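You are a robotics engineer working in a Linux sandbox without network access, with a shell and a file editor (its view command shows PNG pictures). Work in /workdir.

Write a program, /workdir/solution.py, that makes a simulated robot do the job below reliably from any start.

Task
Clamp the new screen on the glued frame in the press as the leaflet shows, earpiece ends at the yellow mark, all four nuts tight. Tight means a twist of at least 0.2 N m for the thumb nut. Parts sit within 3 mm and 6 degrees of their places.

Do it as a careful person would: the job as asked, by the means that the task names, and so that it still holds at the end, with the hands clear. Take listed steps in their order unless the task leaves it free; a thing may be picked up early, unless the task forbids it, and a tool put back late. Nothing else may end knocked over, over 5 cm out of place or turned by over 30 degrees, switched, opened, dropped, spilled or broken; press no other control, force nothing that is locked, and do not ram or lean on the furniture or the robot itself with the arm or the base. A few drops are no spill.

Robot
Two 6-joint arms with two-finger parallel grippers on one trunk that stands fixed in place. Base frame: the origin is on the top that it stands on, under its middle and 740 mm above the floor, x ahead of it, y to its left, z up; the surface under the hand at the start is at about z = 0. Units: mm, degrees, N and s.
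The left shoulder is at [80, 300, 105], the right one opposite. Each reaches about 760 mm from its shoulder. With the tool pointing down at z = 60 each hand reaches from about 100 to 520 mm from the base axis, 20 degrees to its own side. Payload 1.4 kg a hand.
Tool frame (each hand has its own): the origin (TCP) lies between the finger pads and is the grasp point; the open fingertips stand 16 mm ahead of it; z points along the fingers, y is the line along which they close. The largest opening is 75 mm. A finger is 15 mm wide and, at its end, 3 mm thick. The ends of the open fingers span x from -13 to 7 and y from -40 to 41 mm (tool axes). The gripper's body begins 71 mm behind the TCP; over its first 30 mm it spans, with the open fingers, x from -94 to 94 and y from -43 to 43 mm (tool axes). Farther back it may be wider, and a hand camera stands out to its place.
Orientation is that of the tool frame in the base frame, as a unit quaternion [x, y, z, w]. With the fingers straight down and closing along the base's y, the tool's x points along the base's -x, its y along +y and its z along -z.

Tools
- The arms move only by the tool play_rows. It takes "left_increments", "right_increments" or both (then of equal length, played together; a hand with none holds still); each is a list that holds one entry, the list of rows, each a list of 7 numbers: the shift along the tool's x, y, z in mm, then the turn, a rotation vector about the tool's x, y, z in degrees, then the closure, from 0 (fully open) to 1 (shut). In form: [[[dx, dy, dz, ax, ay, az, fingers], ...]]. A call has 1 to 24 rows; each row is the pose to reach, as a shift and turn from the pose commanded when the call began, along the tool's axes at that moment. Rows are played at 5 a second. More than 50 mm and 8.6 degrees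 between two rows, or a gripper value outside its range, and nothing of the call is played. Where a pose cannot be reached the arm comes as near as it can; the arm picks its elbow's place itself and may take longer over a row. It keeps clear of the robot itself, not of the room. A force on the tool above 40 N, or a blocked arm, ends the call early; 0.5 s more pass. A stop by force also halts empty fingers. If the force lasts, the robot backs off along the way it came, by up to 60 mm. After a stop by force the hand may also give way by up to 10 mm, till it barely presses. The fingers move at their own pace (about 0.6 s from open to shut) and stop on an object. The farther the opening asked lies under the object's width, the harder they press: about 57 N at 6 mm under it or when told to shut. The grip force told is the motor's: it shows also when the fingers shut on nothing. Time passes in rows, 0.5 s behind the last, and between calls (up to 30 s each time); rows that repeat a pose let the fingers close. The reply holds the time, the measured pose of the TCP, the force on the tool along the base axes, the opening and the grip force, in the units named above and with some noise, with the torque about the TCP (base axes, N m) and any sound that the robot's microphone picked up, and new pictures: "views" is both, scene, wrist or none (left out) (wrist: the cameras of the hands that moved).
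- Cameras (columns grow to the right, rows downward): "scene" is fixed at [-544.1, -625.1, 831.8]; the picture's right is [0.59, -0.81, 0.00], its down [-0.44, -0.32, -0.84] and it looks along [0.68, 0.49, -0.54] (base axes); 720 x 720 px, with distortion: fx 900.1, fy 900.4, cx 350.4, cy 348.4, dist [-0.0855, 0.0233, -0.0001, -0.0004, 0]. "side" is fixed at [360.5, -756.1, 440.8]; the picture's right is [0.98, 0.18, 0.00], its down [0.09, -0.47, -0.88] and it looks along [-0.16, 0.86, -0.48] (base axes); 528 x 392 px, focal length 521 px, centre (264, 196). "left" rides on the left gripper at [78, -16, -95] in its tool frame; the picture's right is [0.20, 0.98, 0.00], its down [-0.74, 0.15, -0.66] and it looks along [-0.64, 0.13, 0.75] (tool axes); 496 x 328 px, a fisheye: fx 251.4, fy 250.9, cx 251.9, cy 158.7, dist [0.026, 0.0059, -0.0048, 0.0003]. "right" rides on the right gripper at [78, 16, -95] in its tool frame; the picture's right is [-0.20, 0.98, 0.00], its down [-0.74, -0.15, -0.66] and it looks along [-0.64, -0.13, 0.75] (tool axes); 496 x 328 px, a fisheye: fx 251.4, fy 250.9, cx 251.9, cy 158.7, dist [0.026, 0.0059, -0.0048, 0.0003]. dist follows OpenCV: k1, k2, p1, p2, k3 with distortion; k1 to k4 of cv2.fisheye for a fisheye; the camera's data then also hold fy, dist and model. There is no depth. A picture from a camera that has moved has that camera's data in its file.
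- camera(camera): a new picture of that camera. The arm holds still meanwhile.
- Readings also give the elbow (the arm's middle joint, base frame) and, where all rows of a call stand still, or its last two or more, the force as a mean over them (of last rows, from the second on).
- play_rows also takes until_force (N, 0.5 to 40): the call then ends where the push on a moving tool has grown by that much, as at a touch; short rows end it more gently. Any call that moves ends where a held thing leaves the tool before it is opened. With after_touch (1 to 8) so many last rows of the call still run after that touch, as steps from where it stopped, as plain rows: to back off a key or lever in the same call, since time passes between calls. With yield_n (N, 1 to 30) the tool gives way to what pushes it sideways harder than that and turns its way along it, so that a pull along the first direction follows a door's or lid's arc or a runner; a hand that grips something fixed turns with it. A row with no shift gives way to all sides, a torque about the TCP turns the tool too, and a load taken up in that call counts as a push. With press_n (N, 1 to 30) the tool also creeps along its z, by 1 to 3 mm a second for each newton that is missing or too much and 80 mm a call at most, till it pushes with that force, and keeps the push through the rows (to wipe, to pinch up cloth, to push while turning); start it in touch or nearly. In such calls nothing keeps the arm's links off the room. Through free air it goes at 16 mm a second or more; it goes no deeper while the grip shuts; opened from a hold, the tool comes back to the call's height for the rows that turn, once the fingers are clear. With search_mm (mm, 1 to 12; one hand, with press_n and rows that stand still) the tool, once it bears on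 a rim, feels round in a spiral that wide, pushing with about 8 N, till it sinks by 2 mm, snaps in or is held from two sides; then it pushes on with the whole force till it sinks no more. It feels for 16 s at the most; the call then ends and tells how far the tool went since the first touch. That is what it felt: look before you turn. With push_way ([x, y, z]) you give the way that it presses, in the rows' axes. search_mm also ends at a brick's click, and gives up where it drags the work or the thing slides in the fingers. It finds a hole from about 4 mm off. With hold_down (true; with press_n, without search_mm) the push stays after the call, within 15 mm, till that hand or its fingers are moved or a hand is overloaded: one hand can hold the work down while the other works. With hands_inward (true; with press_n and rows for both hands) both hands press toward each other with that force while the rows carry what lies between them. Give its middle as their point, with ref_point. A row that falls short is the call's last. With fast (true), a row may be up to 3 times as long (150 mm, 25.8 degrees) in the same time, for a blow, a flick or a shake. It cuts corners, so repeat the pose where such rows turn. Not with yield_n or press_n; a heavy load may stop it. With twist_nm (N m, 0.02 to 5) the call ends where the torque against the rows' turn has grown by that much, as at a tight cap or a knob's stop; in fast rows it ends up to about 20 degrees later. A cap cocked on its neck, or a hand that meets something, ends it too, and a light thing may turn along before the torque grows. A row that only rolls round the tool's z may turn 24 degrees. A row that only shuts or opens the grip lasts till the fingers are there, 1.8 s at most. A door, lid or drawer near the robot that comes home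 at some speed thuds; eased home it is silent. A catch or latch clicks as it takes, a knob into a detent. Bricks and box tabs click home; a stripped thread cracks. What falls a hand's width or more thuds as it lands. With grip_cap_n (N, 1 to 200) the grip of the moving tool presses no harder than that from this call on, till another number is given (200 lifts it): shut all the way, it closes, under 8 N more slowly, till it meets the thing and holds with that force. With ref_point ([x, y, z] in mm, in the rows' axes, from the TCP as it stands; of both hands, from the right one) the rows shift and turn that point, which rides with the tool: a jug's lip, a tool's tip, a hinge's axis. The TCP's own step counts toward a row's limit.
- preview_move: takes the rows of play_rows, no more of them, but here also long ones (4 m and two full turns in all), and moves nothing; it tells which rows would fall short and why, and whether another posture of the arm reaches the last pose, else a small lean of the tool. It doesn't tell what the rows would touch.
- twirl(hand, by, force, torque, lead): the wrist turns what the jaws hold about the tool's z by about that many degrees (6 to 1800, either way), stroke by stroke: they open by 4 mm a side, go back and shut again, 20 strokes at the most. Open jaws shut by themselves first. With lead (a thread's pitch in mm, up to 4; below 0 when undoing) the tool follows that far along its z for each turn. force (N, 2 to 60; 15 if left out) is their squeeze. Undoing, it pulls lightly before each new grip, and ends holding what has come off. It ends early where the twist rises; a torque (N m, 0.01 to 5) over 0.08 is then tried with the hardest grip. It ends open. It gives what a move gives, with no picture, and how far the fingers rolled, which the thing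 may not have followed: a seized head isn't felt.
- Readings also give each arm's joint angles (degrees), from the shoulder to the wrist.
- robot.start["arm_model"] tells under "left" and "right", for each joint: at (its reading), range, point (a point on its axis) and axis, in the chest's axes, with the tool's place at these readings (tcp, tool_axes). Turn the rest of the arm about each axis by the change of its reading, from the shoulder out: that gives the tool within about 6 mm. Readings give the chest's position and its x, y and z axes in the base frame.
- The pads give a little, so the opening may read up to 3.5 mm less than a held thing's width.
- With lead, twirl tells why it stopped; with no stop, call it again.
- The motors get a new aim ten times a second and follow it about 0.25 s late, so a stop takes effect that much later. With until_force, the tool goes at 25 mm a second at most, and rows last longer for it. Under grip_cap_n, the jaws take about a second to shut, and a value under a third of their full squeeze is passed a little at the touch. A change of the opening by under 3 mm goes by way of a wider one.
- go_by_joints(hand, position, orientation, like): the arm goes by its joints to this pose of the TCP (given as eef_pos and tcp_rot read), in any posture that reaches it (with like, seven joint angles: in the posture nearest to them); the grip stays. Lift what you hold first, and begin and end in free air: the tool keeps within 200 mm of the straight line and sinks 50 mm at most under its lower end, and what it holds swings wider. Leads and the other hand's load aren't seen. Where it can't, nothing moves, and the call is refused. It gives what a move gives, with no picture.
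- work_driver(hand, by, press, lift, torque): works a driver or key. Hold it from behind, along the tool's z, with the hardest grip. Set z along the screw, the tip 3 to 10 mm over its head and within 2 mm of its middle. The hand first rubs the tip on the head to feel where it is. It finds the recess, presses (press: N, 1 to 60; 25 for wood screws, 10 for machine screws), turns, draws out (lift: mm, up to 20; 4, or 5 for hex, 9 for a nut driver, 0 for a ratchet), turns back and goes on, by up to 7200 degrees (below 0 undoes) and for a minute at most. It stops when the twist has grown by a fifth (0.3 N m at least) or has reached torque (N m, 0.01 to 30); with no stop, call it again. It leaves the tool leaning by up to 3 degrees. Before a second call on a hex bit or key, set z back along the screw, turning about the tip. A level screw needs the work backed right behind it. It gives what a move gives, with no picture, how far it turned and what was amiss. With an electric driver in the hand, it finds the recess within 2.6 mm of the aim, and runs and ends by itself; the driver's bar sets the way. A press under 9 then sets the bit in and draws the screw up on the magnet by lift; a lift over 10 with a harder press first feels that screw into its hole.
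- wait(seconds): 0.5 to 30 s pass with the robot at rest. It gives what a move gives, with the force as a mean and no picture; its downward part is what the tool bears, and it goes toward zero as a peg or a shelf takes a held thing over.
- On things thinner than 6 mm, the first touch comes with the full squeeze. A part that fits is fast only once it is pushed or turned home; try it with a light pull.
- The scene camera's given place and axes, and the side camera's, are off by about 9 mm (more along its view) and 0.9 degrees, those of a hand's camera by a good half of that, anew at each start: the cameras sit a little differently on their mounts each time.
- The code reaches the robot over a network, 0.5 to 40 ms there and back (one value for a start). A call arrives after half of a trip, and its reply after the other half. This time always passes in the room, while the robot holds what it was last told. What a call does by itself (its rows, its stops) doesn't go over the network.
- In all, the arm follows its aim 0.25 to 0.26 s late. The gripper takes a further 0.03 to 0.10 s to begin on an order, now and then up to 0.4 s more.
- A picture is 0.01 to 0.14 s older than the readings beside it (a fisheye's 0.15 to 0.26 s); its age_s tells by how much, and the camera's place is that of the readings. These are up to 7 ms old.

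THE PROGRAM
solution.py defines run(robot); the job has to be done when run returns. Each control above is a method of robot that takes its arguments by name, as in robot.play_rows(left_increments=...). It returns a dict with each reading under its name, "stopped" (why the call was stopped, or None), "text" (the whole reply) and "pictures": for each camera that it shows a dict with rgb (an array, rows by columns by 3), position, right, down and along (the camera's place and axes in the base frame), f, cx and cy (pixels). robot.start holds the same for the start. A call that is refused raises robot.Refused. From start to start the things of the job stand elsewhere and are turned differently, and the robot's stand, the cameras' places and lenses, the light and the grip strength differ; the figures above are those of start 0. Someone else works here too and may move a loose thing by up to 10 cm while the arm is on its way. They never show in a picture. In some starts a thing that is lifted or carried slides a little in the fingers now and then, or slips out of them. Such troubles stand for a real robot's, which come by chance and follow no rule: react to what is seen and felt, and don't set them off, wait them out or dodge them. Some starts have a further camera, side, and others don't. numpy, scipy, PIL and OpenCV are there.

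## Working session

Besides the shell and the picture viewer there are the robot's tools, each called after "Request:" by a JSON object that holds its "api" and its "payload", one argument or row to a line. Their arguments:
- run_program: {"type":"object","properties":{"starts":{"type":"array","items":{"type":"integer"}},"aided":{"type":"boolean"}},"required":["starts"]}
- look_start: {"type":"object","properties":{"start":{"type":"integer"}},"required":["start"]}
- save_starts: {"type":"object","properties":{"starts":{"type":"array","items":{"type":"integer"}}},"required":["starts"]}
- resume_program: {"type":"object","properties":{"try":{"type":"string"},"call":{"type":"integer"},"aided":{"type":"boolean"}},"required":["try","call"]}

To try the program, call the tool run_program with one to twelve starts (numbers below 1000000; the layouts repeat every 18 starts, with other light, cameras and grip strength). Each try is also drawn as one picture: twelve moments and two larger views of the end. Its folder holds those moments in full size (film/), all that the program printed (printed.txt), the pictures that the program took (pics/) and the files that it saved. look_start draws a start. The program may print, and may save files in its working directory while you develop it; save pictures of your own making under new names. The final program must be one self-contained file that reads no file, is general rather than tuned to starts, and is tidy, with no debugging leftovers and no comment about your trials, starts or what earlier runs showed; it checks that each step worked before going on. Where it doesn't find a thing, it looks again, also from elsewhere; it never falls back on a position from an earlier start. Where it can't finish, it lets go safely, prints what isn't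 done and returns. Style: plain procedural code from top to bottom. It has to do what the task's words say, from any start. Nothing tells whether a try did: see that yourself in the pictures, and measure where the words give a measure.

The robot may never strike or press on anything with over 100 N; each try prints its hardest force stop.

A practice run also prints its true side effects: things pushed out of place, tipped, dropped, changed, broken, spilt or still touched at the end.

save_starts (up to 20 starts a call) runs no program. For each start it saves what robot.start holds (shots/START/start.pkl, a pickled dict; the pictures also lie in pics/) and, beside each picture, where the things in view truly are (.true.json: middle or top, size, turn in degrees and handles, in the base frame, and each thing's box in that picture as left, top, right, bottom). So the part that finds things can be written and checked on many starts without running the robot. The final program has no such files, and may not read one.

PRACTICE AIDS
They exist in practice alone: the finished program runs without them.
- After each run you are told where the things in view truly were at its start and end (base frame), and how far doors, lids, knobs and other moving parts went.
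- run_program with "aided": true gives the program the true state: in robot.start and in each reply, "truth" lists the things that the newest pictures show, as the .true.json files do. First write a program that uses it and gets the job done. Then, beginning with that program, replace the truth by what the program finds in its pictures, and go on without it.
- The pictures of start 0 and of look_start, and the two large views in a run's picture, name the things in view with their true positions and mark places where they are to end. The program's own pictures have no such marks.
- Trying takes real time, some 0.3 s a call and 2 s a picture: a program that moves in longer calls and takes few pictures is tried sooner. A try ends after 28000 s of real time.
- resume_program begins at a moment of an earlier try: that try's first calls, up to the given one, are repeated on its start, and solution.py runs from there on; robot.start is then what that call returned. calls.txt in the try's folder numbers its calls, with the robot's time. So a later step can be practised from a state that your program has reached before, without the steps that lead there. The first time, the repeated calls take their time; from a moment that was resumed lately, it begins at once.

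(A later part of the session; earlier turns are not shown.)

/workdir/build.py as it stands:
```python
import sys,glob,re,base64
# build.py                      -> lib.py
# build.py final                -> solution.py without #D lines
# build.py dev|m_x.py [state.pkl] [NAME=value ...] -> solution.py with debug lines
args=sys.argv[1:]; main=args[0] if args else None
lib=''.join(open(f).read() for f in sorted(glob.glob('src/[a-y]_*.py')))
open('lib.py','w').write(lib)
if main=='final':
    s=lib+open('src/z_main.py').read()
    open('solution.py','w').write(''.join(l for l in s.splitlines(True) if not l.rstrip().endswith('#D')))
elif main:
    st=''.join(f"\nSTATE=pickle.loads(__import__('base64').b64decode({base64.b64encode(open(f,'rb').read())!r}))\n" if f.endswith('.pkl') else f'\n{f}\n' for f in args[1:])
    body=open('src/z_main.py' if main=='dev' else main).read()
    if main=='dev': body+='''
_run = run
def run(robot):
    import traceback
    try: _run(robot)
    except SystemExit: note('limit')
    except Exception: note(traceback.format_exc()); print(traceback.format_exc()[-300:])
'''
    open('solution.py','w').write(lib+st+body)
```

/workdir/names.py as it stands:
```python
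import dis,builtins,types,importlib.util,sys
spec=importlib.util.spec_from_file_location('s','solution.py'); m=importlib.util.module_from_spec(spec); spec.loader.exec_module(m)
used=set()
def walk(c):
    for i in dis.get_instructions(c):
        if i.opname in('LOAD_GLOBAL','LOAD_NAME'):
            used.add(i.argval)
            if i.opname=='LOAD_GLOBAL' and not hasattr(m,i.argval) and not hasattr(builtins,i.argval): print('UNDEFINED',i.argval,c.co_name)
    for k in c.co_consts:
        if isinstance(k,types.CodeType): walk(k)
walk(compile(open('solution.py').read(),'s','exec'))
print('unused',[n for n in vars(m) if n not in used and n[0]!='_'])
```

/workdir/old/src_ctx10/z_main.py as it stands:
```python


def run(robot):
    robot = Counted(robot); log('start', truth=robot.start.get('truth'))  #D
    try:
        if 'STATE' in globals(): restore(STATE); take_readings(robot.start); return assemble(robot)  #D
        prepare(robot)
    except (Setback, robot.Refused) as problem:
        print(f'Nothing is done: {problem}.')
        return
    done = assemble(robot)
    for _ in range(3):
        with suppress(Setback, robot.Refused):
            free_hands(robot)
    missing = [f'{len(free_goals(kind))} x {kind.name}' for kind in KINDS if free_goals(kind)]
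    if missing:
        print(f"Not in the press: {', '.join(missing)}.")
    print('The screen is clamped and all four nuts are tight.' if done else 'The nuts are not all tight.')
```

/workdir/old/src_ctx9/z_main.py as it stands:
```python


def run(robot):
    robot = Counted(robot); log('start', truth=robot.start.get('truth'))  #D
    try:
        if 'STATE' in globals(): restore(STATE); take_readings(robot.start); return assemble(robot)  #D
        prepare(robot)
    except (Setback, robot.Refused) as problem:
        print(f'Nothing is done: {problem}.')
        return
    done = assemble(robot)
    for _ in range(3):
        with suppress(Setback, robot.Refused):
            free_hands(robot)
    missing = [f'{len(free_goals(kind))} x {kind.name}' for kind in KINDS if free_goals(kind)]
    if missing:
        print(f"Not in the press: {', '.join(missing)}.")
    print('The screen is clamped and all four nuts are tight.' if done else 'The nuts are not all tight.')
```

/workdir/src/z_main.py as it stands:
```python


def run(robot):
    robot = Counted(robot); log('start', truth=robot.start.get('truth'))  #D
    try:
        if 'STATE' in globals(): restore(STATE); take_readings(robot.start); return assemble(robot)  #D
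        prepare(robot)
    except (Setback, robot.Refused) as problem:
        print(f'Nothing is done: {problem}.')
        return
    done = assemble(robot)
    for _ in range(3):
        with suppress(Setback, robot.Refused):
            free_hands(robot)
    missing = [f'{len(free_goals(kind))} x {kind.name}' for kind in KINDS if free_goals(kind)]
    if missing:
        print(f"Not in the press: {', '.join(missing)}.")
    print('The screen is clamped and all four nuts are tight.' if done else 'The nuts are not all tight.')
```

```bash
cd /workdir && cat src/f_handling.py
```

```text
# ---------------------------------------------------------------- getting about

PARKED = (45, 0, 95, 80, 0, 0)
WIGGLE = np.outer([1.6, -1.4, 1.2, -1, 0.8, -0.6, 0.3, 0], [1, 1, -1, 1, 1, 1] * FRICTION_LAG)


def closure_for(width):
    return float(np.clip(1 - width / 75, 0, 1))


def tool_pose(arm):
    return true_pose(arm, arm.joints)


def raised(arm, joints, rise):
    """A posture with the tool that much higher, leaning or moved outward where the arm cannot keep it as it is."""
    pose = shift(rise * UP) @ true_pose(arm, joints)
    outward = unit((pose[:3, 3] - foot_of(arm)[:3, 3]) * [1, 1, 0])
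    leans, shifts = (a.ravel() for a in np.meshgrid(np.radians(np.arange(40)), np.linspace(0, min(max(rise - 20, 0), 40), 5)))
    options = joints_for(arm, shift(np.outer(shifts, outward)) @ pose
                         @ twist(np.outer(leans, [0, 0, 0, *pose[:3, :3].T @ np.cross(outward, UP)])))
    merit = np.minimum(joint_room(options), 2) - 8 * leans + (rise > 20) * 0.1 * np.minimum(elbow_room(arm, options, arm.opening), 10) - 0.02 * shifts
    return np.clip(options[np.argmax(merit)], JOINT_LOW + 0.02, JOINT_HIGH - 0.02)


def travel(robot, arm, target, closure=None, onward=()):
    """Go to a posture by the lowest way that is clear of everything.

    Gives False, without moving, where the robot finds that the arm cannot get there and through the onward postures.
    """
    heights = widened(obstacle_maps()[-1], 12)
    points, droop, ways = gripper_points(arm.opening, arm), np.zeros(6), []
    if arm.held:
        points, droop = np.vstack([points, solid(arm.held)]), arm.droop
    for tucked, rise in product((False, True), (0, 25, 50, 80, 120)):
        ends = [raised(arm, joints, rise) for joints in (arm.command - droop, target)]
        middle = [np.array([end[0], -0.1, 1.6, 1.35, end[4], end[5]]) for end in ends] if tucked else []
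        stations = [ends[0], *middle, ends[1]]
        path = np.vstack([between(arm, start, end, 20) for start, end in zip(stations, stations[1:])])
        placed = apply(true_pose(arm, path), points)
        gap = (placed[..., 2] - height_at(heights, placed)).min()
        ways.append((max(0, 18 - gap) + 0.01 * rise + 2 * tucked, path, (stations if rise else middle) + [target]))
    ways.sort(key=lambda way: way[0])
    for cost, path, stations in ways:
        if cost < ways[0][0] + 8 and within_reach(robot, arm, np.vstack([path[::len(path) // 17 + 1], target, *onward])):
            note('  travel', arm.name, cost, len(stations))  #D
            glide(robot, arm, *np.add(stations, droop), stride=35.0, closure=closure)
            return True
    return False


def park(robot, arms):
    for arm in arms:
        parked = mirrored(arm, PARKED)
        if np.abs(arm.command - parked).max() > 0.01 and not travel(robot, arm, parked):
            restart_rows(robot, arm, raised(arm, arm.joints, 100))
            restart_rows(robot, arm, parked)


def wiggle(arm, joints):
    """A dying wiggle, which works each joint to the middle of its friction; a small one near the robot's body."""
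    return joints + WIGGLE * np.clip(elbow_room(arm, joints[None], arm.opening) / 8, 0.15, 1)


def way_down(arm, joints):
    """The postures that an arm goes through as it settles from above."""
    return np.vstack([raised(arm, joints, 20), wiggle(arm, joints + arm.droop)[:2]])


def hover(robot, arm, pose, closure=None):
    """Bring the hand over a pose, with the other one out of the way. False where it could not go down to the pose."""
    park(robot, [other for other in ARMS if other is not arm])
    if closure is not None and closure > arm.closure + 0.1:   # open fingers need more room beside the robot's body
        play(robot, arm, [arm.command] * 3, closure)
    joints = joints_for(arm, pose)
    arrived = travel(robot, arm, raised(arm, joints, HOVER), closure, way_down(arm, joints))
    if not arrived:
        shun(arm, pose, 12)
    return arrived


def line_to(arm, pose, stride):
    """Commands that take the tool straight to a pose, and how far they must run ahead for the joints' friction."""
    start = tool_pose(arm)
    step = step_between(start, pose)
    count = int(max(np.linalg.norm(step[:3]) / stride, np.linalg.norm(step[3:]) / 0.08)) + 1
    line = joints_for(arm, start @ twist(np.outer(np.arange(1, count + 1) / count, step)))
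    if joint_room(line[-1]) < -1.5 or line[-1, 2] < FOREARM_BEND + 0.05:
        raise Setback(f'the {arm.name} arm does not reach there')
    return line + arm.droop, np.clip(line[-1] - arm.joints, -FRICTION_LAG, FRICTION_LAG)


def slide(robot, arm, pose, stride=15.0):
    """Move straight to a pose and wiggle there; gives what is left of the way, along the axes of the press."""
    line, lead = line_to(arm, pose, stride)
    play(robot, arm, np.vstack([line[:-1] + lead, wiggle(arm, line[-1])]))
    return pose[:3, 3] - tool_pose(arm)[:3, 3]


def settle(robot, arm, pose, within):
    """Come to rest at a pose in free air, and learn how far the joints droop there, with the load that they bear."""
    for _ in range(3):
        miss = slide(robot, arm, pose)
        if np.linalg.norm(miss) > (25 if arm.held else 9):
            shun(arm, pose, 2)
            raise Setback(f'something is in the way of the {arm.name} hand')
        lag = joints_for(arm, pose) - arm.joints
        if arm.held:
            arm.droop = np.clip(arm.droop + lag - 0.6 * np.clip(lag, -0.4 * FRICTION_LAG, 0.4 * FRICTION_LAG), -0.05, 0.05)
        else:
            arm.droop = np.clip(arm.droop + 0.4 * np.clip(lag, -FRICTION_LAG, FRICTION_LAG), -0.02, 0.02)
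        note('  settle', miss, np.degrees(arm.droop))  #D
        if np.linalg.norm(miss) < within:
            break


def withdraw(robot, arm, rise=HOVER):
    line = np.array([raised(arm, arm.joints, height) for height in np.linspace(0, rise, int(rise / 10) + 2)[1:]])
    play(robot, arm, line + arm.droop + np.clip(line[-1] - arm.joints, -FRICTION_LAG, FRICTION_LAG))


def set_jaws(robot, arm, width):
    play(robot, arm, [arm.command] * 3, closure_for(width))


def grips(arm, kind):
    return arm.closure == 1 and abs(arm.opening + 1 - kind.width) < 3


# ---------------------------------------------------------------- close looks

def observe(robot, arm, of=None):
    """Look, and correct by it the arm's bearings and the pose of what the hand holds. of: a part to be fitted next."""
    if arm.held and not grips(arm, arm.held.kind):
        raise Setback(f'the {arm.held.kind.name} has slipped from the fingers')
    view = look(robot, arm)
    view.heights = widened(table_map(), 1.5)
    if arm.held:
        fit_held(arm, view)
        blank_out(view, view.free, outline(apply(inverse(arm.mount), solid(arm.held)), np.zeros(3)), 4)
    take_bearings(view)
    note('  bearings', view.fit.matched, view.fit.sighted, arm.missed[:3], np.degrees(arm.missed[3:]))  #D
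    view.heights = widened(table_map(of), 1.5) if of else view.heights
    return view


def behind_fingers(points, eye, opening):
    """Which of these points, in tool axes, a finger hides from the eye."""
    x, y, z = np.moveaxis(points[:, None] + unit(eye - points)[:, None] * np.arange(2, 70, 1.5)[:, None], -1, 0)
    inside = (z < 17) & (x < 6.5) & (x > np.interp(z, FINGER_DEPTH, FINGER_BACK) - 1)
    across = np.abs(y) - opening / 2
    return np.any(inside & (across > -0.3) & (across < np.interp(z, FINGER_DEPTH, FINGER_THICKNESS) + 1), 1)


def fit_held(arm, view):
    """Find how the part in the hand lies: it can have slid along the pads and turned about their axis."""
    part, pads = arm.held, shift(-2, 0, 10)
    seat = inverse(pads) @ squared(part.kind, part.pose)

    def edges(view, transform):
        return [(apply(seat, points), directions @ seat[:3, :3].T, cue,
                 clear & ~behind_fingers(apply(arm.mount @ transform @ seat, points), arm.mount[:3, 3], arm.opening))
                for points, directions, cue, clear in part_edges(part.kind, view, transform @ seat)]

    def fitted(guess, spread, reaches):
        return fit_pose(guess, spread, [view], lambda view, poses: inverse(arm.mount) @ poses, edges, reaches, whole=True)

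    if part.kind in LIGHT:   # the grasp tells their height better than the picture does
        fit = max((fitted(shift(x, 0, 0) @ pads, [2, 0.25, 0.1, 0.005, 0.002, 0.005], (3, 2, 2)) for x in (0, 2, -2)),
                  key=lambda fit: fit.score)
    else:
        fit = fitted(pads, [1, 0.25, 0.7, 0.005, 0.012, 0.005], (5, 3, 2, 2))
    slips = [(0, 0, 0), (0, 4, 0), (0, 0, 0.2), (0, 0, -0.2), (4, 0, 0), (-4, 0, 0)] + [(11, 0, 0), (-11, 0, 0)] * (not part.kind.round)
    slid = max((fitted(pads @ twist([x, 0, z, 0, angle, 0]), [3, 0.25, 3, 0.005, 0.12, 0.005], (10, 6, 4, 3, 2))
                for x, z, angle in slips), key=lambda fit: fit.score)
    note('  held', fit.matched, fit.sighted, fit.score, step_between(pads, fit.pose) * [1, 1, 1, 57, 57, 57], 'slid', slid.score, step_between(pads, slid.pose) * [1, 1, 1, 57, 57, 57], 'SLID' * int(slid.score > max(fit.score + 0.15, 0.55) and slid.matched > 20))  #D
    if slid.score > max(fit.score + 0.15, 0.55) and slid.matched > 20:
        fit = slid
    if fit.share > 0.45:
        part.pose = fit.pose @ seat


def refit(robot, arm, part, views):
    """Add a look at a loose part to the views that there are of it, and correct its pose."""
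    views.append(observe(robot, arm, part))
    fit = close_fit(part, views)
    note('  close fit', fit and (fit.pose[:3, 3] - part.pose[:3, 3]), fit and (round(fit.score, 2), round(fit.colour, 2), round(fit.pose[2, 2], 2)))  #D
    if not convincing(fit, floor_map(), 0.4):
        TABLE.mistaken.append(part)
        raise Setback(f'the {part.kind.name} is not where it was')
    part.pose = fit.pose


def inspect(robot, part):
    """Take a close look at a part for which there seems to be no grasp."""
    maps = obstacle_maps()
    poses = shift(part.pose[:3, 3] + 30 * UP) @ np.array([pointing(*way) for way in product(range(0, 360, 20), (0, 20, 40))])
    costs = np.array([pose_costs(arm, poses, 75, maps, HOVER) for arm in ARMS])
    side, way = np.unravel_index(np.argmin(costs), costs.shape)
    if np.isfinite(costs.min()) and hover(robot, ARMS[side], poses[way], 0):
        refit(robot, ARMS[side], part, [])


# ---------------------------------------------------------------- taking and setting down

def take(robot, plan):
    """Look at a part from close by, plan anew by that look, grasp it and lift it. Gives the plan followed, or None."""
    arm, part, kind, views = plan.arm, plan.part, plan.part.kind, []
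    while not views or np.abs(raised(arm, joints_for(arm, plan.pose @ plan.grasp), HOVER) - arm.joints).max() > 0.25:
        if len(views) > 3 or not hover(robot, arm, plan.pose @ plan.grasp, closure_for(plan.opening)):
            return None
        refit(robot, arm, part, views)
        allowance, plan = plan.cost + 3, plan_move(part, [arm])
        if not plan or plan.cost > allowance:
            return None
    tool = plan.pose @ plan.grasp
    if not within_reach(robot, arm, way_down(arm, joints_for(arm, tool))):
        return shun(arm, tool, 12)
    arm.closure = closure_for(plan.opening)
    slide(robot, arm, shift(20 * UP) @ tool)
    settle(robot, arm, tool, 1.3)
    before = inverse(tool_pose(arm)) @ plan.pose
    set_jaws(robot, arm, 0)
    note('  grip', arm.opening, arm.force, plan.opening, 'tilt', np.degrees(np.arccos(-tool[2, 2])), plan.direct, plan.cost)  #D
    if not grips(arm, kind):
        set_jaws(robot, arm, plan.opening)
        shun(arm, tool, 1)
        raise Setback(f'the fingers missed the {kind.name}')
    TABLE.loose.remove(part)
    arm.held = Record(kind=kind, pose=squared(kind, before), origin=plan.pose)
    lifted = true_pose(arm, raised(arm, arm.joints, HOVER))
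    withdraw(robot, arm)
    if tool_pose(arm)[2, 3] < lifted[2, 3] - 6:   # it is heavy enough to bend the arm
        settle(robot, arm, lifted, 4.0)
    observe(robot, arm)
    return plan


def sweep(robot, plan):
    """Come down behind a part, push it along, and lift the hand again."""
    arm = plan.arm
    slide(robot, arm, shift(20 * UP) @ plan.start)
    settle(robot, arm, plan.start, 1.5)
    goal, beyond = shift((8 + plan.length) * plan.way) @ plan.start, 0.0
    for _ in range(3):   # the arm gives, so aim farther by what it fell short
        short = slide(robot, arm, shift(beyond * plan.way) @ goal, 4.0) @ plan.way - beyond
        note('  shoved', short, beyond, arm.force)  #D
        if short < 4:
            break
        beyond += min(short, 20)
    slide(robot, arm, shift(-(short + 8) * plan.way) @ goal)
    withdraw(robot, arm)
    shun(arm, plan.start, 4)   # should the part need another push, then rather a different one
    plan.part.pose = shift(-short * plan.way) @ plan.pose


def shove(robot, plan):
    """Push a part along the table with the fingers, and look where it has got to."""
    arm, part = plan.arm, plan.part
    if hover(robot, arm, plan.start, 1):
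        refit(robot, arm, part, [])
        plan = plan_shove(part, [arm])
        if plan and hover(robot, arm, plan.start):
            sweep(robot, plan)
            set_jaws(robot, arm, 25)
            refit(robot, arm, part, [])


def rake(robot, part):
    """Sweep a part that lies too near to the robot out with the end of a clamp bar. False where that is not possible."""
    picks = [cheapest(plan_direct(bar, [arm], obstacle_maps(bar)) for bar in TABLE.loose if bar.kind is BAR) for arm in ARMS]
    push = cheapest(plan_shove(part, [pick.arm], inverse(pick.grasp)) for pick in picks if pick)
    note('rake', part.kind.name, part.pose[:3, 3], push and (push.arm.name, push.way * push.length, push.cost))  #D
    if not push or push.cost > 36:
        return False
    arm = push.arm
    inspect(robot, part)
    if take(robot, picks[ARMS.index(arm)]):
        push = plan_shove(part, [arm], arm.held.pose)
        if push and hover(robot, arm, push.start):
            observe(robot, arm)
            sweep(robot, push)
        set_down(robot, arm)
        inspect(robot, part)
    return True


def in_hand(part):
    """The pose of a held part in the tool's frame."""
    return shift(HELD_BIAS.get(part.kind, 0), 0, 0) @ part.pose


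def held_pose(arm):
    return tool_pose(arm) @ in_hand(arm.held)


def holding_at(arm, pose, height):
    """The tool's pose that puts the held part so high over a pose."""
    return shift(np.multiply.outer(height, UP)) @ pose @ inverse(in_hand(arm.held))


def let_go(robot, arm, gap):
    """Take the load off a part that rests on something, open the fingers and draw them up."""
    if arm.held.kind not in LIGHT:
        play(robot, arm, [arm.joints])
    set_jaws(robot, arm, arm.held.kind.width + gap)
    arm.held, arm.droop = None, np.zeros(6)
    withdraw(robot, arm)


def set_down(robot, arm):
    """Put the held part on a spare place or, for want of one, back where it was."""
    kind, maps = arm.held.kind, obstacle_maps()
    places = spare_places(kind, maps)
    for _ in range(4):
        cost, pose = best_rest(arm, kind, inverse(arm.held.pose), maps, places)
        pose = pose if np.isfinite(cost) else arm.held.origin
        note('  set down', cost, pose[:3, 3], pose[2, 2])  #D
        if hover(robot, arm, holding_at(arm, pose, 0)):
            break
    else:
        raise Setback(f'there is no place to set the {kind.name} down')
    observe(robot, arm)
    settle(robot, arm, holding_at(arm, pose, 20), 2.0)
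    settle(robot, arm, holding_at(arm, pose, 6), 1.2)
    slide(robot, arm, holding_at(arm, pose, -1.5), 2.0)
    let_go(robot, arm, 12)
    TABLE.loose.append(Record(kind=kind, pose=pose))
    refit(robot, arm, TABLE.loose[-1], [])


# ---------------------------------------------------------------- putting a part in the press

POKE = np.array([7, 3, 1.5, 0, -2, -4, -6])
# The heights over its seat by which a flat part comes down. The fingertips that hold the screen must stay off the glue.
STAGES = {PAD: (28, 20, 15, 2.5), FRAME: (22, 14, 9, 3), SCREEN: (17, 10, 7), PLATE: (13, 5, -3)}


def lower(robot, arm, seat, aim, heights, afresh=True):
    """Bring the held part down through these heights; afresh, it is first lifted a little to take up the joints' friction.

    The aim, the heights and the place that it gives, where the part came to rest, count from the seat.
    """
    above, *line = joints_for(arm, holding_at(arm, shift(aim) @ seat, np.append(heights[0] + 10, heights)))
    lead = FRICTION_LAG * np.sign(line[0] - above + 7e-4)   # a joint that hardly moves is always led the same way
    run_up = [raised(arm, arm.joints, 4) - lead, line[0] - 2 * lead, line[0] - lead] if afresh else []
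    play(robot, arm, np.vstack([*run_up, line + lead]) + arm.droop)
    return held_pose(arm)[:3, 3] - seat[:3, 3]


def nestle(robot, arm, seat):
    """Bring a flat part down midway between the pegs, to where it is let go. False where it does not get there.

    The pegs are loose in their holes: a part that is forced or dropped past them, or lifted again, throws them out.
    """
    stages, aim, drift = STAGES[arm.held.kind], np.zeros(3), np.zeros(3)
    for _ in range(4):
        observe(robot, arm)
        for rehearsal in range(8):   # in the air, till a stroke runs true
            off = lower(robot, arm, seat, aim + drift, stages[0] + 6 + POKE) - aim - stages[0] * UP
            note('  rehearsed', off, drift)  #D
            if np.linalg.norm(off * [1, 1, 0.25]) < 0.45 + 0.05 * rehearsal:
                break
            drift -= (0.8 if rehearsal < 2 else 0.5) * np.clip(off, -3, 3)
        level = held_pose(arm)[:2, 2]
        for start, end in zip(stages, stages[1:]):
            landing = lower(robot, arm, seat, aim + drift, np.linspace(start, end, int((start - end) / 2.5) + 2), afresh=False)
            lean = held_pose(arm)[:2, 2] - level
            note('  nestled', end, landing - aim - end * UP, arm.force, np.degrees(lean))  #D
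            if end == stages[-1] and landing[2] < ENTRY[arm.held.kind] - 3:
                return True
            if landing[2] > end + 3 or np.linalg.norm(lean) > 0.012:   # it has caught on a peg, and leans away from that
                aim[:2] += np.clip(100 * lean, -1.2, 1.2)
                break
        withdraw(robot, arm, 14)
    return False


def push_home(robot, arm, seat):
    """Push a part that has entered down to its seat. False where it stays well above it."""
    for depth in (2.5, 8):
        slide(robot, arm, holding_at(arm, seat, -depth), 4.0)
        height = held_pose(arm)[2, 3] - seat[2, 3]
        note('  pushed', height, arm.force)  #D
        if height < 1.8:
            break
    return height < (8 if arm.held.kind in (SPACER, BAR) else 3.5)   # these drop the rest of the way by themselves


def insert(robot, arm, seat, finish):
    """Feel for the hole or stud with short pokes, each where it most likely is after the misses so far.

    finish(robot, arm, seat) takes a part on from where it has entered, and tells whether that went well.
    """
    kind, entry, lean = arm.held.kind, ENTRY[arm.held.kind], tool_pose(arm)[:2, 2]
    spots = np.stack(np.meshgrid(*[np.arange(-7, 7.1, 0.2)] * 2, indexing='ij'), -1)
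    chance = 1 / (1 + ((spots - (spots @ lean)[..., None] * lean) ** 2).sum(2) / 3) ** 3   # less sure along the lean
    drift, catch, misses = np.zeros(3), 0.7 if kind is PEG else 1.3, [-0.6]
    for attempt in range(20):
        aim = np.append(spots[np.unravel_index(np.argmax(cv2.GaussianBlur(chance, (0, 0), 3)), chance.shape)], 0)
        if attempt % 5 == 0:
            if attempt:
                slide(robot, arm, holding_at(arm, seat, entry + 12))
            observe(robot, arm)
            rehearsal = lower(robot, arm, seat, aim + drift, entry + 9 + POKE) - (entry + 3) * UP
            drift += 0.8 * np.clip(aim - rehearsal, -3, 3)
            drift[2] = min(drift[2], -0.25 * attempt)
            note('  rehearsed', rehearsal)  #D
        landing = lower(robot, arm, seat, aim + drift, entry + POKE) - entry * UP
        note('  poke', aim, landing, drift, arm.force)  #D
        if landing[2] < (max(-2.1, np.median(misses) - 0.6) if kind is NUT else -2.1):
            if finish(robot, arm, shift(*landing[:2], 0) @ seat):
                return True
            slide(robot, arm, holding_at(arm, shift(*landing[:2], 0) @ seat, entry + 5), 5.0)
        drift[:2] += 0.6 * np.clip(aim - landing, -2, 2)[:2]
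        misses.append(landing[2])
        chance *= 1 - 0.85 * np.exp(-(np.linalg.norm(spots - landing[:2], axis=2) / catch) ** 3)
    return False


def sits_at(kind, goal, views, unseen):
    """Whether the views show a part of this kind at a place in the press; unseen is the answer where that is hidden."""
    expected = shift(0, 0, 5 * (kind is NUT)) @ goal   # a nut is at first only just on its thread
    fit = fit_part(kind, expected, [2, 2, 1.2, 0.03, 0.03, 0.03], views, (8, 6, 4, 3, 2))
    miss = step_between(expected, fit.pose)
    note('  sits', fit.pose[:3, 3] - goal[:3, 3], np.degrees(miss[3:]), fit.score, fit.sighted, fit.colour)  #D
    if fit.sighted < 20:
        return unseen
    shows = fit.score > 0.4 and fit.colour > 0.35 or kind.round and fit.score > 0.8
    return shows and np.abs(miss[:3]).max() < 3.2 and np.abs(miss[3:]).max() < 0.1


def check_pegs(view):
    """Make sure that no peg has been levered out of its hole."""
    top = np.vstack([ring(radius, PEG.half, count=12) for radius in (1.5, 3, 4.5)])
    for peg in [part for part in TABLE.placed if part.kind is PEG]:
        red, count = mean_colour(crimson, apply(peg.pose, top), view)
        if count >= 24 and red < 0.13 * count:
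            TABLE.placed.remove(peg)
    if free_goals(PEG):
        raise Setback('a stop peg has come out of its hole')


def place(robot, arm):
    """Put the held part in the press, trying other places and postures where one fails."""
    kind = arm.held.kind
    for _ in range(4):
        cost, goal, seat = best_seat(arm, kind, inverse(arm.held.pose), obstacle_maps())
        note('  goal', goal[:3, 3], cost)  #D
        if cost > 16:
            break
        if not hover(robot, arm, holding_at(arm, seat, 0)):
            continue
        observe(robot, arm)
        if seat_costs(arm, kind, seat[None], inverse(arm.held.pose), obstacle_maps())[0] > cost + 8:
            continue
        settle(robot, arm, holding_at(arm, seat, ENTRY[kind] + 14), 2.0)
        if nestle(robot, arm, seat) if kind in FLAT else insert(robot, arm, seat, thread_on if kind is NUT else push_home):
            part = Record(kind=kind, pose=goal, turns=arm.held.turns if kind is NUT else 0)
            let_go(robot, arm, 7)
            view = observe(robot, arm)
            if not sits_at(kind, goal, [view], True):
                raise Setback(f'the {kind.name} does not sit in its place')
            TABLE.placed.append(part)
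            return check_pegs(view) if kind in FLAT else None
        withdraw(robot, arm, 30)
        shun(arm, holding_at(arm, seat, 0), 6)
    set_down(robot, arm)
```

```bash
cd /workdir && python build.py dev MOST=10 && python names.py; ls runs | tail -30
```

```text
UNDEFINED STATE run
unused ['MOST']
023_start28
023_start30
023_start32
023_start34
023_start35
024_start2
025_start0
025_start1
025_start10
025_start11
025_start12
025_start15
025_start16
025_start17
025_start2
025_start3
025_start5
025_start8
026_start2
027_start0
027_start1
027_start10
027_start12
027_start15
027_start17
027_start2
027_start3
027_start5
028_start2
029_start2
```

Request:
{"api": "run_program", "payload": {
  "starts": [14,32,50,2,23,20,41,68],
  "aided": true
}}

```text
start 14: the program ran to its end; ended at 1254 s after 522 calls; force stops 1, the hardest at 42 N; side effects: none; picture: runs/030_start14/film.png
truly, at the start (base frame, mm): bed pad middle [430.0, 255.0, 18.0], turned -90.0 degrees; glued frame middle [340.0, 255.0, 19.0], turned -90.0 degrees; new screen middle [250.0, 255.0, 17.0], turned -90.0 degrees; pressure plate middle [495.0, -208.0, 12.0], turned 4.0 degrees; stop peg middle [282.0, -104.0, 25.0], turned 50.0 degrees; stop peg middle [198.0, -318.0, 17.0], turned 28.0 degrees; stop peg middle [147.0, -304.0, 17.0], turned 82.0 degrees; stop peg middle [154.0, -177.0, 17.0], turned -148.0 degrees; stop peg middle [410.0, -296.0, 25.0], turned -23.0 degrees; stop peg middle [108.0, -210.0, 17.0], turned 131.0 degrees; clamp bar middle [309.0, 347.0, 13.0], turned -94.0 degrees; clamp bar middle [152.0, 252.0, 5.0], turned -22.0 degrees; nylon spacer middle [156.0, 62.0, 5.0], turned -58.0 degrees; nylon spacer middle [411.0, -384.0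, 5.0], turned 154.0 degrees; nylon spacer middle [286.0, -164.0, 13.0], turned -113.0 degrees; nylon spacer middle [325.0, -263.0, 13.0], turned 125.0 degrees
truly, at the end (base frame, mm): bed pad middle [430.0, 256.0, 18.0], turned -90.0 degrees; glued frame middle [340.0, 256.0, 19.0], turned -90.0 degrees; new screen middle [250.0, 256.0, 17.0], turned -90.0 degrees; pressure plate middle [496.0, -207.0, 12.0], turned 3.0 degrees; stop peg middle [340.0, 119.0, 31.0], turned 58.0 degrees; stop peg middle [305.0, -1.0, 31.0], turned 84.0 degrees; stop peg middle [376.0, 103.0, 31.0], turned -78.0 degrees; stop peg middle [340.0, -18.0, 31.0], turned 149.0 degrees; stop peg middle [375.0, -1.0, 31.0], turned 18.0 degrees; stop peg middle [100.0, 71.0, 17.0], turned 61.0 degrees; clamp bar middle [101.0, 150.0, 5.0], turned -135.0 degrees; clamp bar middle [152.0, 252.0, 5.0], turned -22.0 degrees; nylon spacer middle [156.0, 62.0, 5.0], turned -58.0 degrees; nylon spacer middle [411.0, -384.0, 5.0], turned 154.0 degrees; nylon spacer middle [286.0, -163.0, 13.0], turned -113.0 degrees; nylon spacer middle [325.0, -262.0, 13.0], turned 125.0 degrees
Setback: the left arm did not get through: out of reach.
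solution.py:1556: RuntimeWarning: invalid value encountered in arccos
  note('  grip', arm.opening, arm.force, plan.opening, 'tilt', np.degrees(np.arccos(-tool[2, 2])), plan.direct, plan.cost)  #D
Setback: the left arm did not get through: stopped in row 10 (left hand): the force on the tool passed its limit at 42 N (the readings are from after the stop); the commanded pose is now the measured one.
Setback: something is in the way of the left hand.
Setback: something is in the way of the left hand.
Setback: something is in the way of the left hand.
Setback: something is in the way of the left hand.
Setback: something is in the way of the left hand.
Not in the press: 1 x stop peg, 1 x bed pad, 1 x glued frame, 1 x new screen, 1 x pressure plate, 2 x clamp bar, 4 x spacer, 4 x thumb nut.
The nuts are not all tight.

start 32: the program ran to its end; ended at 1279 s after 590 calls; force stops 0; side effects: none; picture: runs/030_start32/film.png
truly, at the start (base frame, mm): bed pad middle [430.0, 255.0, 18.0], turned -90.0 degrees; glued frame middle [340.0, 255.0, 19.0], turned -90.0 degrees; new screen middle [250.0, 255.0, 17.0], turned -90.0 degrees; pressure plate middle [495.0, -208.0, 12.0], turned 4.0 degrees; stop peg middle [282.0, -104.0, 25.0], turned 50.0 degrees; stop peg middle [198.0, -318.0, 17.0], turned 28.0 degrees; stop peg middle [147.0, -304.0, 17.0], turned 82.0 degrees; stop peg middle [154.0, -177.0, 17.0], turned -148.0 degrees; stop peg middle [410.0, -296.0, 25.0], turned -23.0 degrees; stop peg middle [108.0, -210.0, 17.0], turned 131.0 degrees; clamp bar middle [309.0, 347.0, 13.0], turned -94.0 degrees; clamp bar middle [152.0, 252.0, 5.0], turned -22.0 degrees; nylon spacer middle [156.0, 62.0, 5.0], turned -58.0 degrees;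 nylon spacer middle [411.0, -384.0, 5.0], turned 154.0 degrees; nylon spacer middle [286.0, -164.0, 13.0], turned -113.0 degrees; nylon spacer middle [325.0, -263.0, 13.0], turned 125.0 degrees
truly, at the end (base frame, mm): bed pad middle [339.0, 50.0, 27.0], turned -90.0 degrees; glued frame middle [339.0, 50.0, 33.0], turned -90.0 degrees; new screen middle [339.0, 50.0, 37.0], turned -90.0 degrees; pressure plate middle [341.0, 49.0, 45.0], turned 90.0 degrees; stop peg middle [340.0, 120.0, 31.0], turned 57.0 degrees; stop peg middle [304.0, -1.0, 31.0], turned 79.0 degrees; stop peg middle [376.0, 102.0, 31.0], turned -79.0 degrees; stop peg middle [340.0, -19.0, 31.0], turned 148.0 degrees; stop peg middle [376.0, -1.0, 31.0], turned 16.0 degrees; stop peg middle [304.0, 102.0, 31.0], turned 130.0 degrees; clamp bar middle [100.0, 151.0, 5.0], turned -135.0 degrees; clamp bar middle [152.0, 252.0, 5.0], turned -22.0 degrees; nylon spacer middle [156.0, 62.0, 5.0], turned -58.0 degrees; nylon spacer middle [411.0, -384.0, 5.0], turned 154.0 degrees; nylon spacer middle [286.0, -164.0, 13.0], turned -113.0 degrees; nylon spacer middle [325.0, -263.0, 13.0], turned 125.0 degrees
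Setback: the left arm did not get through: out of reach.

start 50: the program ran to its end; ended at 1466 s after 598 calls; force stops 1, the hardest at 42 N; side effects: press peg is still touched; picture: runs/030_start50/film.png
truly, at the start (base frame, mm): bed pad middle [430.0, 255.0, 18.0], turned -90.0 degrees; glued frame middle [340.0, 255.0, 19.0], turned -90.0 degrees; new screen middle [250.0, 255.0, 17.0], turned -90.0 degrees; pressure plate middle [495.0, -208.0, 12.0], turned 4.0 degrees; stop peg middle [282.0, -104.0, 25.0], turned 50.0 degrees; stop peg middle [198.0, -318.0, 17.0], turned 28.0 degrees; stop peg middle [147.0, -304.0, 17.0], turned 82.0 degrees; stop peg middle [154.0, -177.0, 17.0], turned -148.0 degrees; stop peg middle [410.0, -296.0, 25.0], turned -23.0 degrees; stop peg middle [108.0, -210.0, 17.0], turned 131.0 degrees; clamp bar middle [309.0, 347.0, 13.0], turned -94.0 degrees; clamp bar middle [152.0, 252.0, 5.0], turned -22.0 degrees; nylon spacer middle [156.0, 62.0, 5.0], turned -58.0 degrees; nylon spacer middle [411.0, -384.0, 5.0], turned 154.0 degrees; nylon spacer middle [286.0, -164.0, 13.0], turned -113.0 degrees; nylon spacer middle [325.0, -263.0, 13.0], turned 125.0 degrees
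truly, at the end (base frame, mm): bed pad middle [430.0, 256.0, 18.0], turned -90.0 degrees; glued frame middle [340.0, 256.0, 19.0], turned -90.0 degrees; new screen middle [250.0, 256.0, 17.0], turned -90.0 degrees; pressure plate middle [496.0, -207.0, 12.0], turned 3.0 degrees; stop peg middle [340.0, 120.0, 31.0], turned 70.0 degrees; stop peg middle [304.0, -1.0, 31.0], turned 75.0 degrees; stop peg middle [376.0, 103.0, 31.0], turned -79.0 degrees; stop peg middle [340.0, -18.0, 31.0], turned 153.0 degrees; stop peg middle [376.0, -1.0, 31.0], turned 20.0 degrees; stop peg middle [245.0, 69.0, 25.0], turned -126.0 degrees; clamp bar middle [99.0, 152.0, 5.0], turned -134.0 degrees; clamp bar middle [152.0, 252.0, 5.0], turned -22.0 degrees; nylon spacer middle [156.0, 62.0, 5.0], turned -58.0 degrees; nylon spacer middle [411.0, -384.0, 5.0], turned 154.0 degrees; nylon spacer middle [286.0, -163.0, 13.0], turned -113.0 degrees; nylon spacer middle [325.0, -262.0, 13.0], turned 125.0 degrees
Setback: the left arm did not get through: stopped in row 15 (left hand): the held thing left the tool; the commanded pose is now the measured one.
Setback: the left arm did not get through: stopped in row 8 (left hand): the force on the tool passed its limit at 42 N (the readings are from after the stop); the commanded pose is now the measured one.
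Setback: something is in the way of the left hand.
Setback: something is in the way of the left hand.
Setback: something is in the way of the left hand.
Setback: something is in the way of the left hand.
Setback: something is in the way of the left hand.
Not in the press: 1 x stop peg, 1 x bed pad, 1 x glued frame, 1 x new screen, 1 x pressure plate, 2 x clamp bar, 4 x spacer, 4 x thumb nut.
The nuts are not all tight.

start 2: the program ran to its end; ended at 584 s after 310 calls; force stops 0; side effects: none; picture: runs/030_start2/film.png
truly, at the start (base frame, mm): bed pad middle [480.0, 305.0, 18.0], turned -90.0 degrees; glued frame middle [390.0, 305.0, 19.0], turned -90.0 degrees; new screen middle [300.0, 305.0, 17.0], turned -90.0 degrees; pressure plate middle [478.0, -115.0, 14.0], turned -90.0 degrees; stop peg middle [402.0, -275.0, 25.0], turned 153.0 degrees; stop peg middle [497.0, 144.0, 25.0], turned -36.0 degrees; stop peg middle [376.0, -171.0, 25.0], turned 6.0 degrees; stop peg middle [365.0, -346.0, 17.0], turned 24.0 degrees; stop peg middle [474.0, -278.0, 25.0], turned -171.0 degrees; stop peg middle [448.0, -241.0, 25.0], turned -113.0 degrees; clamp bar middle [178.0, 55.0, 5.0], turned -42.0 degrees; clamp bar middle [390.0, 455.0, 13.0], turned -90.0 degrees; nylon spacer middle [610.0, -146.0, 5.0], turned -148.0 degrees; nylon spacer middle [266.0, -222.0, 13.0], turned 52.0 degrees; nylon spacer middle [245.0, -46.0, 7.0], turned -91.0 degrees; nylon spacer middle [224.0, -86.0, 5.0], turned -142.0 degrees
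truly, at the end (base frame, mm): bed pad middle [389.0, 99.0, 27.0], turned 90.0 degrees; glued frame middle [389.0, 99.0, 33.0], turned -90.0 degrees; new screen middle [389.0, 99.0, 37.0], turned -90.0 degrees; pressure plate middle [389.0, 100.0, 45.0], turned -90.0 degrees; stop peg middle [425.0, 48.0, 31.0], turned 106.0 degrees; stop peg middle [390.0, 168.0, 31.0], turned -7.0 degrees; stop peg middle [354.0, 48.0, 31.0], turned 60.0 degrees; stop peg middle [390.0, 31.0, 31.0], turned -12.0 degrees; stop peg middle [426.0, 152.0, 31.0], turned -172.0 degrees; stop peg middle [354.0, 152.0, 31.0], turned -78.0 degrees; clamp bar middle [178.0, 55.0, 5.0], turned -42.0 degrees; clamp bar middle [390.0, 455.0, 13.0], turned -90.0 degrees; nylon spacer middle [610.0, -146.0, 5.0], turned -148.0 degrees; nylon spacer middle [266.0, -222.0, 13.0], turned 51.0 degrees; nylon spacer middle [245.0, -46.0, 7.0], turned -91.0 degrees; nylon spacer middle [224.0, -86.0, 5.0], turned -142.0 degrees

start 23: the program ran to its end; ended at 583 s after 308 calls; force stops 0; side effects: none; picture: runs/030_start23/film.png
truly, at the start (base frame, mm): bed pad middle [480.0, 305.0, 18.0], turned -90.0 degrees; glued frame middle [390.0, 305.0, 19.0], turned -90.0 degrees; new screen middle [300.0, 305.0, 17.0], turned -90.0 degrees; pressure plate middle [238.0, 49.0, 12.0], turned 78.0 degrees; stop peg middle [441.0, -228.0, 25.0], turned -40.0 degrees; stop peg middle [375.0, -40.0, 25.0], turned 87.0 degrees; stop peg middle [429.0, -37.0, 25.0], turned -115.0 degrees; stop peg middle [484.0, -249.0, 25.0], turned 28.0 degrees; stop peg middle [322.0, -343.0, 17.0], turned -97.0 degrees; stop peg middle [471.0, -114.0, 25.0], turned -167.0 degrees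; clamp bar middle [488.0, 74.0, 13.0], turned 173.0 degrees; clamp bar middle [245.0, 417.0, 12.0], turned 92.0 degrees; nylon spacer middle [214.0, -69.0, 5.0], turned 130.0 degrees; nylon spacer middle [219.0, -319.0, 5.0], turned 107.0 degrees; nylon spacer middle [225.0, -269.0, 5.0], turned 65.0 degrees; nylon spacer middle [153.0, -157.0, 5.0], turned -85.0 degrees
truly, at the end (base frame, mm): bed pad middle [390.0, 99.0, 27.0], turned 90.0 degrees; glued frame middle [390.0, 100.0, 33.0], turned -91.0 degrees; new screen middle [390.0, 99.0, 37.0], turned -91.0 degrees; pressure plate middle [390.0, 98.0, 45.0], turned 90.0 degrees; stop peg middle [354.0, 48.0, 31.0], turned 180.0 degrees; stop peg middle [390.0, 169.0, 31.0], turned 118.0 degrees; stop peg middle [426.0, 152.0, 31.0], turned -117.0 degrees; stop peg middle [426.0, 48.0, 31.0], turned 59.0 degrees; stop peg middle [390.0, 31.0, 31.0], turned -146.0 degrees; stop peg middle [355.0, 152.0, 31.0], turned 124.0 degrees; clamp bar middle [488.0, 74.0, 13.0], turned 173.0 degrees; clamp bar middle [245.0, 417.0, 12.0], turned 92.0 degrees; nylon spacer middle [214.0, -69.0, 5.0], turned 130.0 degrees; nylon spacer middle [219.0, -319.0, 5.0], turned 107.0 degrees; nylon spacer middle [225.0, -269.0, 5.0], turned 65.0 degrees; nylon spacer middle [153.0, -157.0, 5.0], turned -85.0 degrees

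start 20: the program ran to its end; ended at 579 s after 307 calls; force stops 0; side effects: none; picture: runs/030_start20/film.png
truly, at the start (base frame, mm): bed pad middle [480.0, 305.0, 18.0], turned -90.0 degrees; glued frame middle [390.0, 305.0, 19.0], turned -90.0 degrees; new screen middle [300.0, 305.0, 17.0], turned -90.0 degrees; pressure plate middle [478.0, -115.0, 14.0], turned -90.0 degrees; stop peg middle [402.0, -275.0, 25.0], turned 153.0 degrees; stop peg middle [497.0, 144.0, 25.0], turned -36.0 degrees; stop peg middle [376.0, -171.0, 25.0], turned 6.0 degrees; stop peg middle [365.0, -346.0, 17.0], turned 24.0 degrees; stop peg middle [474.0, -278.0, 25.0], turned -171.0 degrees; stop peg middle [448.0, -241.0, 25.0], turned -113.0 degrees; clamp bar middle [178.0, 55.0, 5.0], turned -42.0 degrees; clamp bar middle [390.0, 455.0, 13.0], turned -90.0 degrees; nylon spacer middle [610.0, -146.0, 5.0], turned -148.0 degrees; nylon spacer middle [266.0, -222.0, 13.0], turned 52.0 degrees; nylon spacer middle [245.0, -46.0, 7.0], turned -91.0 degrees; nylon spacer middle [224.0, -86.0, 5.0], turned -142.0 degrees
truly, at the end (base frame, mm): bed pad middle [390.0, 100.0, 27.0], turned 91.0 degrees; glued frame middle [389.0, 100.0, 33.0], turned -90.0 degrees; new screen middle [389.0, 101.0, 37.0], turned -90.0 degrees; pressure plate middle [391.0, 99.0, 45.0], turned -90.0 degrees; stop peg middle [426.0, 48.0, 31.0], turned 103.0 degrees; stop peg middle [390.0, 169.0, 31.0], turned -13.0 degrees; stop peg middle [355.0, 44.0, 36.0], turned 55.0 degrees; stop peg middle [390.0, 31.0, 31.0], turned -34.0 degrees; stop peg middle [426.0, 152.0, 31.0], turned -145.0 degrees; stop peg middle [354.0, 152.0, 31.0], turned -86.0 degrees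; clamp bar middle [178.0, 55.0, 5.0], turned -42.0 degrees; clamp bar middle [390.0, 455.0, 13.0], turned -90.0 degrees; nylon spacer middle [610.0, -146.0, 5.0], turned -148.0 degrees; nylon spacer middle [266.0, -222.0, 13.0], turned 51.0 degrees; nylon spacer middle [245.0, -46.0, 7.0], turned -91.0 degrees; nylon spacer middle [224.0, -86.0, 5.0], turned -142.0 degrees

start 41: the program ran to its end; ended at 711 s after 372 calls; force stops 0; side effects: none; picture: runs/030_start41/film.png
truly, at the start (base frame, mm): bed pad middle [480.0, 305.0, 18.0], turned -90.0 degrees; glued frame middle [390.0, 305.0, 19.0], turned -90.0 degrees; new screen middle [300.0, 305.0, 17.0], turned -90.0 degrees; pressure plate middle [238.0, 49.0, 12.0], turned 78.0 degrees; stop peg middle [441.0, -228.0, 25.0], turned -40.0 degrees; stop peg middle [375.0, -40.0, 25.0], turned 87.0 degrees; stop peg middle [429.0, -37.0, 25.0], turned -115.0 degrees; stop peg middle [484.0, -249.0, 25.0], turned 28.0 degrees; stop peg middle [322.0, -343.0, 17.0], turned -97.0 degrees; stop peg middle [471.0, -114.0, 25.0], turned -167.0 degrees; clamp bar middle [488.0, 74.0, 13.0], turned 173.0 degrees; clamp bar middle [245.0, 417.0, 12.0], turned 92.0 degrees; nylon spacer middle [214.0, -69.0, 5.0], turned 130.0 degrees; nylon spacer middle [219.0, -319.0, 5.0], turned 107.0 degrees; nylon spacer middle [225.0, -269.0, 5.0], turned 65.0 degrees; nylon spacer middle [153.0, -157.0, 5.0], turned -85.0 degrees
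truly, at the end (base frame, mm): bed pad middle [389.0, 99.0, 27.0], turned 90.0 degrees; glued frame middle [390.0, 99.0, 33.0], turned -90.0 degrees; new screen middle [389.0, 100.0, 37.0], turned -90.0 degrees; pressure plate middle [389.0, 98.0, 45.0], turned 90.0 degrees; stop peg middle [354.0, 48.0, 31.0], turned 177.0 degrees; stop peg middle [390.0, 169.0, 31.0], turned 117.0 degrees; stop peg middle [426.0, 152.0, 31.0], turned -109.0 degrees; stop peg middle [426.0, 48.0, 31.0], turned 53.0 degrees; stop peg middle [390.0, 31.0, 31.0], turned -146.0 degrees; stop peg middle [354.0, 152.0, 31.0], turned 122.0 degrees; clamp bar middle [488.0, 74.0, 13.0], turned 173.0 degrees; clamp bar middle [245.0, 417.0, 12.0], turned 92.0 degrees; nylon spacer middle [214.0, -69.0, 5.0], turned 130.0 degrees; nylon spacer middle [219.0, -319.0, 5.0], turned 107.0 degrees; nylon spacer middle [225.0, -269.0, 5.0], turned 65.0 degrees; nylon spacer middle [153.0, -157.0, 5.0], turned -85.0 degrees
Setback: the left arm did not get through: stopped in row 9 (left hand): the held thing left the tool; the commanded pose is now the measured one.

start 68: the program ran to its end; ended at 1312 s after 600 calls; force stops 0; side effects: none; picture: runs/030_start68/film.png
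truly, at the start (base frame, mm): bed pad middle [430.0, 255.0, 18.0], turned -90.0 degrees; glued frame middle [340.0, 255.0, 19.0], turned -90.0 degrees; new screen middle [250.0, 255.0, 17.0], turned -90.0 degrees; pressure plate middle [495.0, -208.0, 12.0], turned 4.0 degrees; stop peg middle [282.0, -104.0, 25.0], turned 50.0 degrees; stop peg middle [198.0, -318.0, 17.0], turned 28.0 degrees; stop peg middle [147.0, -304.0, 17.0], turned 82.0 degrees; stop peg middle [154.0, -177.0, 17.0], turned -148.0 degrees; stop peg middle [410.0, -296.0, 25.0], turned -23.0 degrees; stop peg middle [108.0, -210.0, 17.0], turned 131.0 degrees; clamp bar middle [309.0, 347.0, 13.0], turned -94.0 degrees; clamp bar middle [152.0, 252.0, 5.0], turned -22.0 degrees; nylon spacer middle [156.0, 62.0, 5.0], turned -58.0 degrees; nylon spacer middle [411.0, -384.0, 5.0], turned 154.0 degrees; nylon spacer middle [286.0, -164.0, 13.0], turned -113.0 degrees; nylon spacer middle [325.0, -263.0, 13.0], turned 125.0 degrees
truly, at the end (base frame, mm): bed pad middle [340.0, 51.0, 27.0], turned -90.0 degrees; glued frame middle [340.0, 52.0, 33.0], turned -90.0 degrees; new screen middle [340.0, 52.0, 37.0], turned -90.0 degrees; pressure plate middle [340.0, 52.0, 45.0], turned 89.0 degrees; stop peg middle [340.0, 120.0, 31.0], turned 54.0 degrees; stop peg middle [304.0, -1.0, 31.0], turned 79.0 degrees; stop peg middle [376.0, 103.0, 31.0], turned -77.0 degrees; stop peg middle [339.0, -17.0, 31.0], turned -170.0 degrees; stop peg middle [375.0, -1.0, 31.0], turned 11.0 degrees; stop peg middle [304.0, 104.0, 31.0], turned -129.0 degrees; clamp bar middle [101.0, 151.0, 5.0], turned -135.0 degrees; clamp bar middle [152.0, 252.0, 5.0], turned -22.0 degrees; nylon spacer middle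 [156.0, 62.0, 5.0], turned -58.0 degrees; nylon spacer middle [411.0, -384.0, 5.0], turned 154.0 degrees; nylon spacer middle [286.0, -163.0, 13.0], turned -113.0 degrees; nylon spacer middle [325.0, -262.0, 13.0], turned 125.0 degrees
Setback: the left arm did not get through: out of reach.
```

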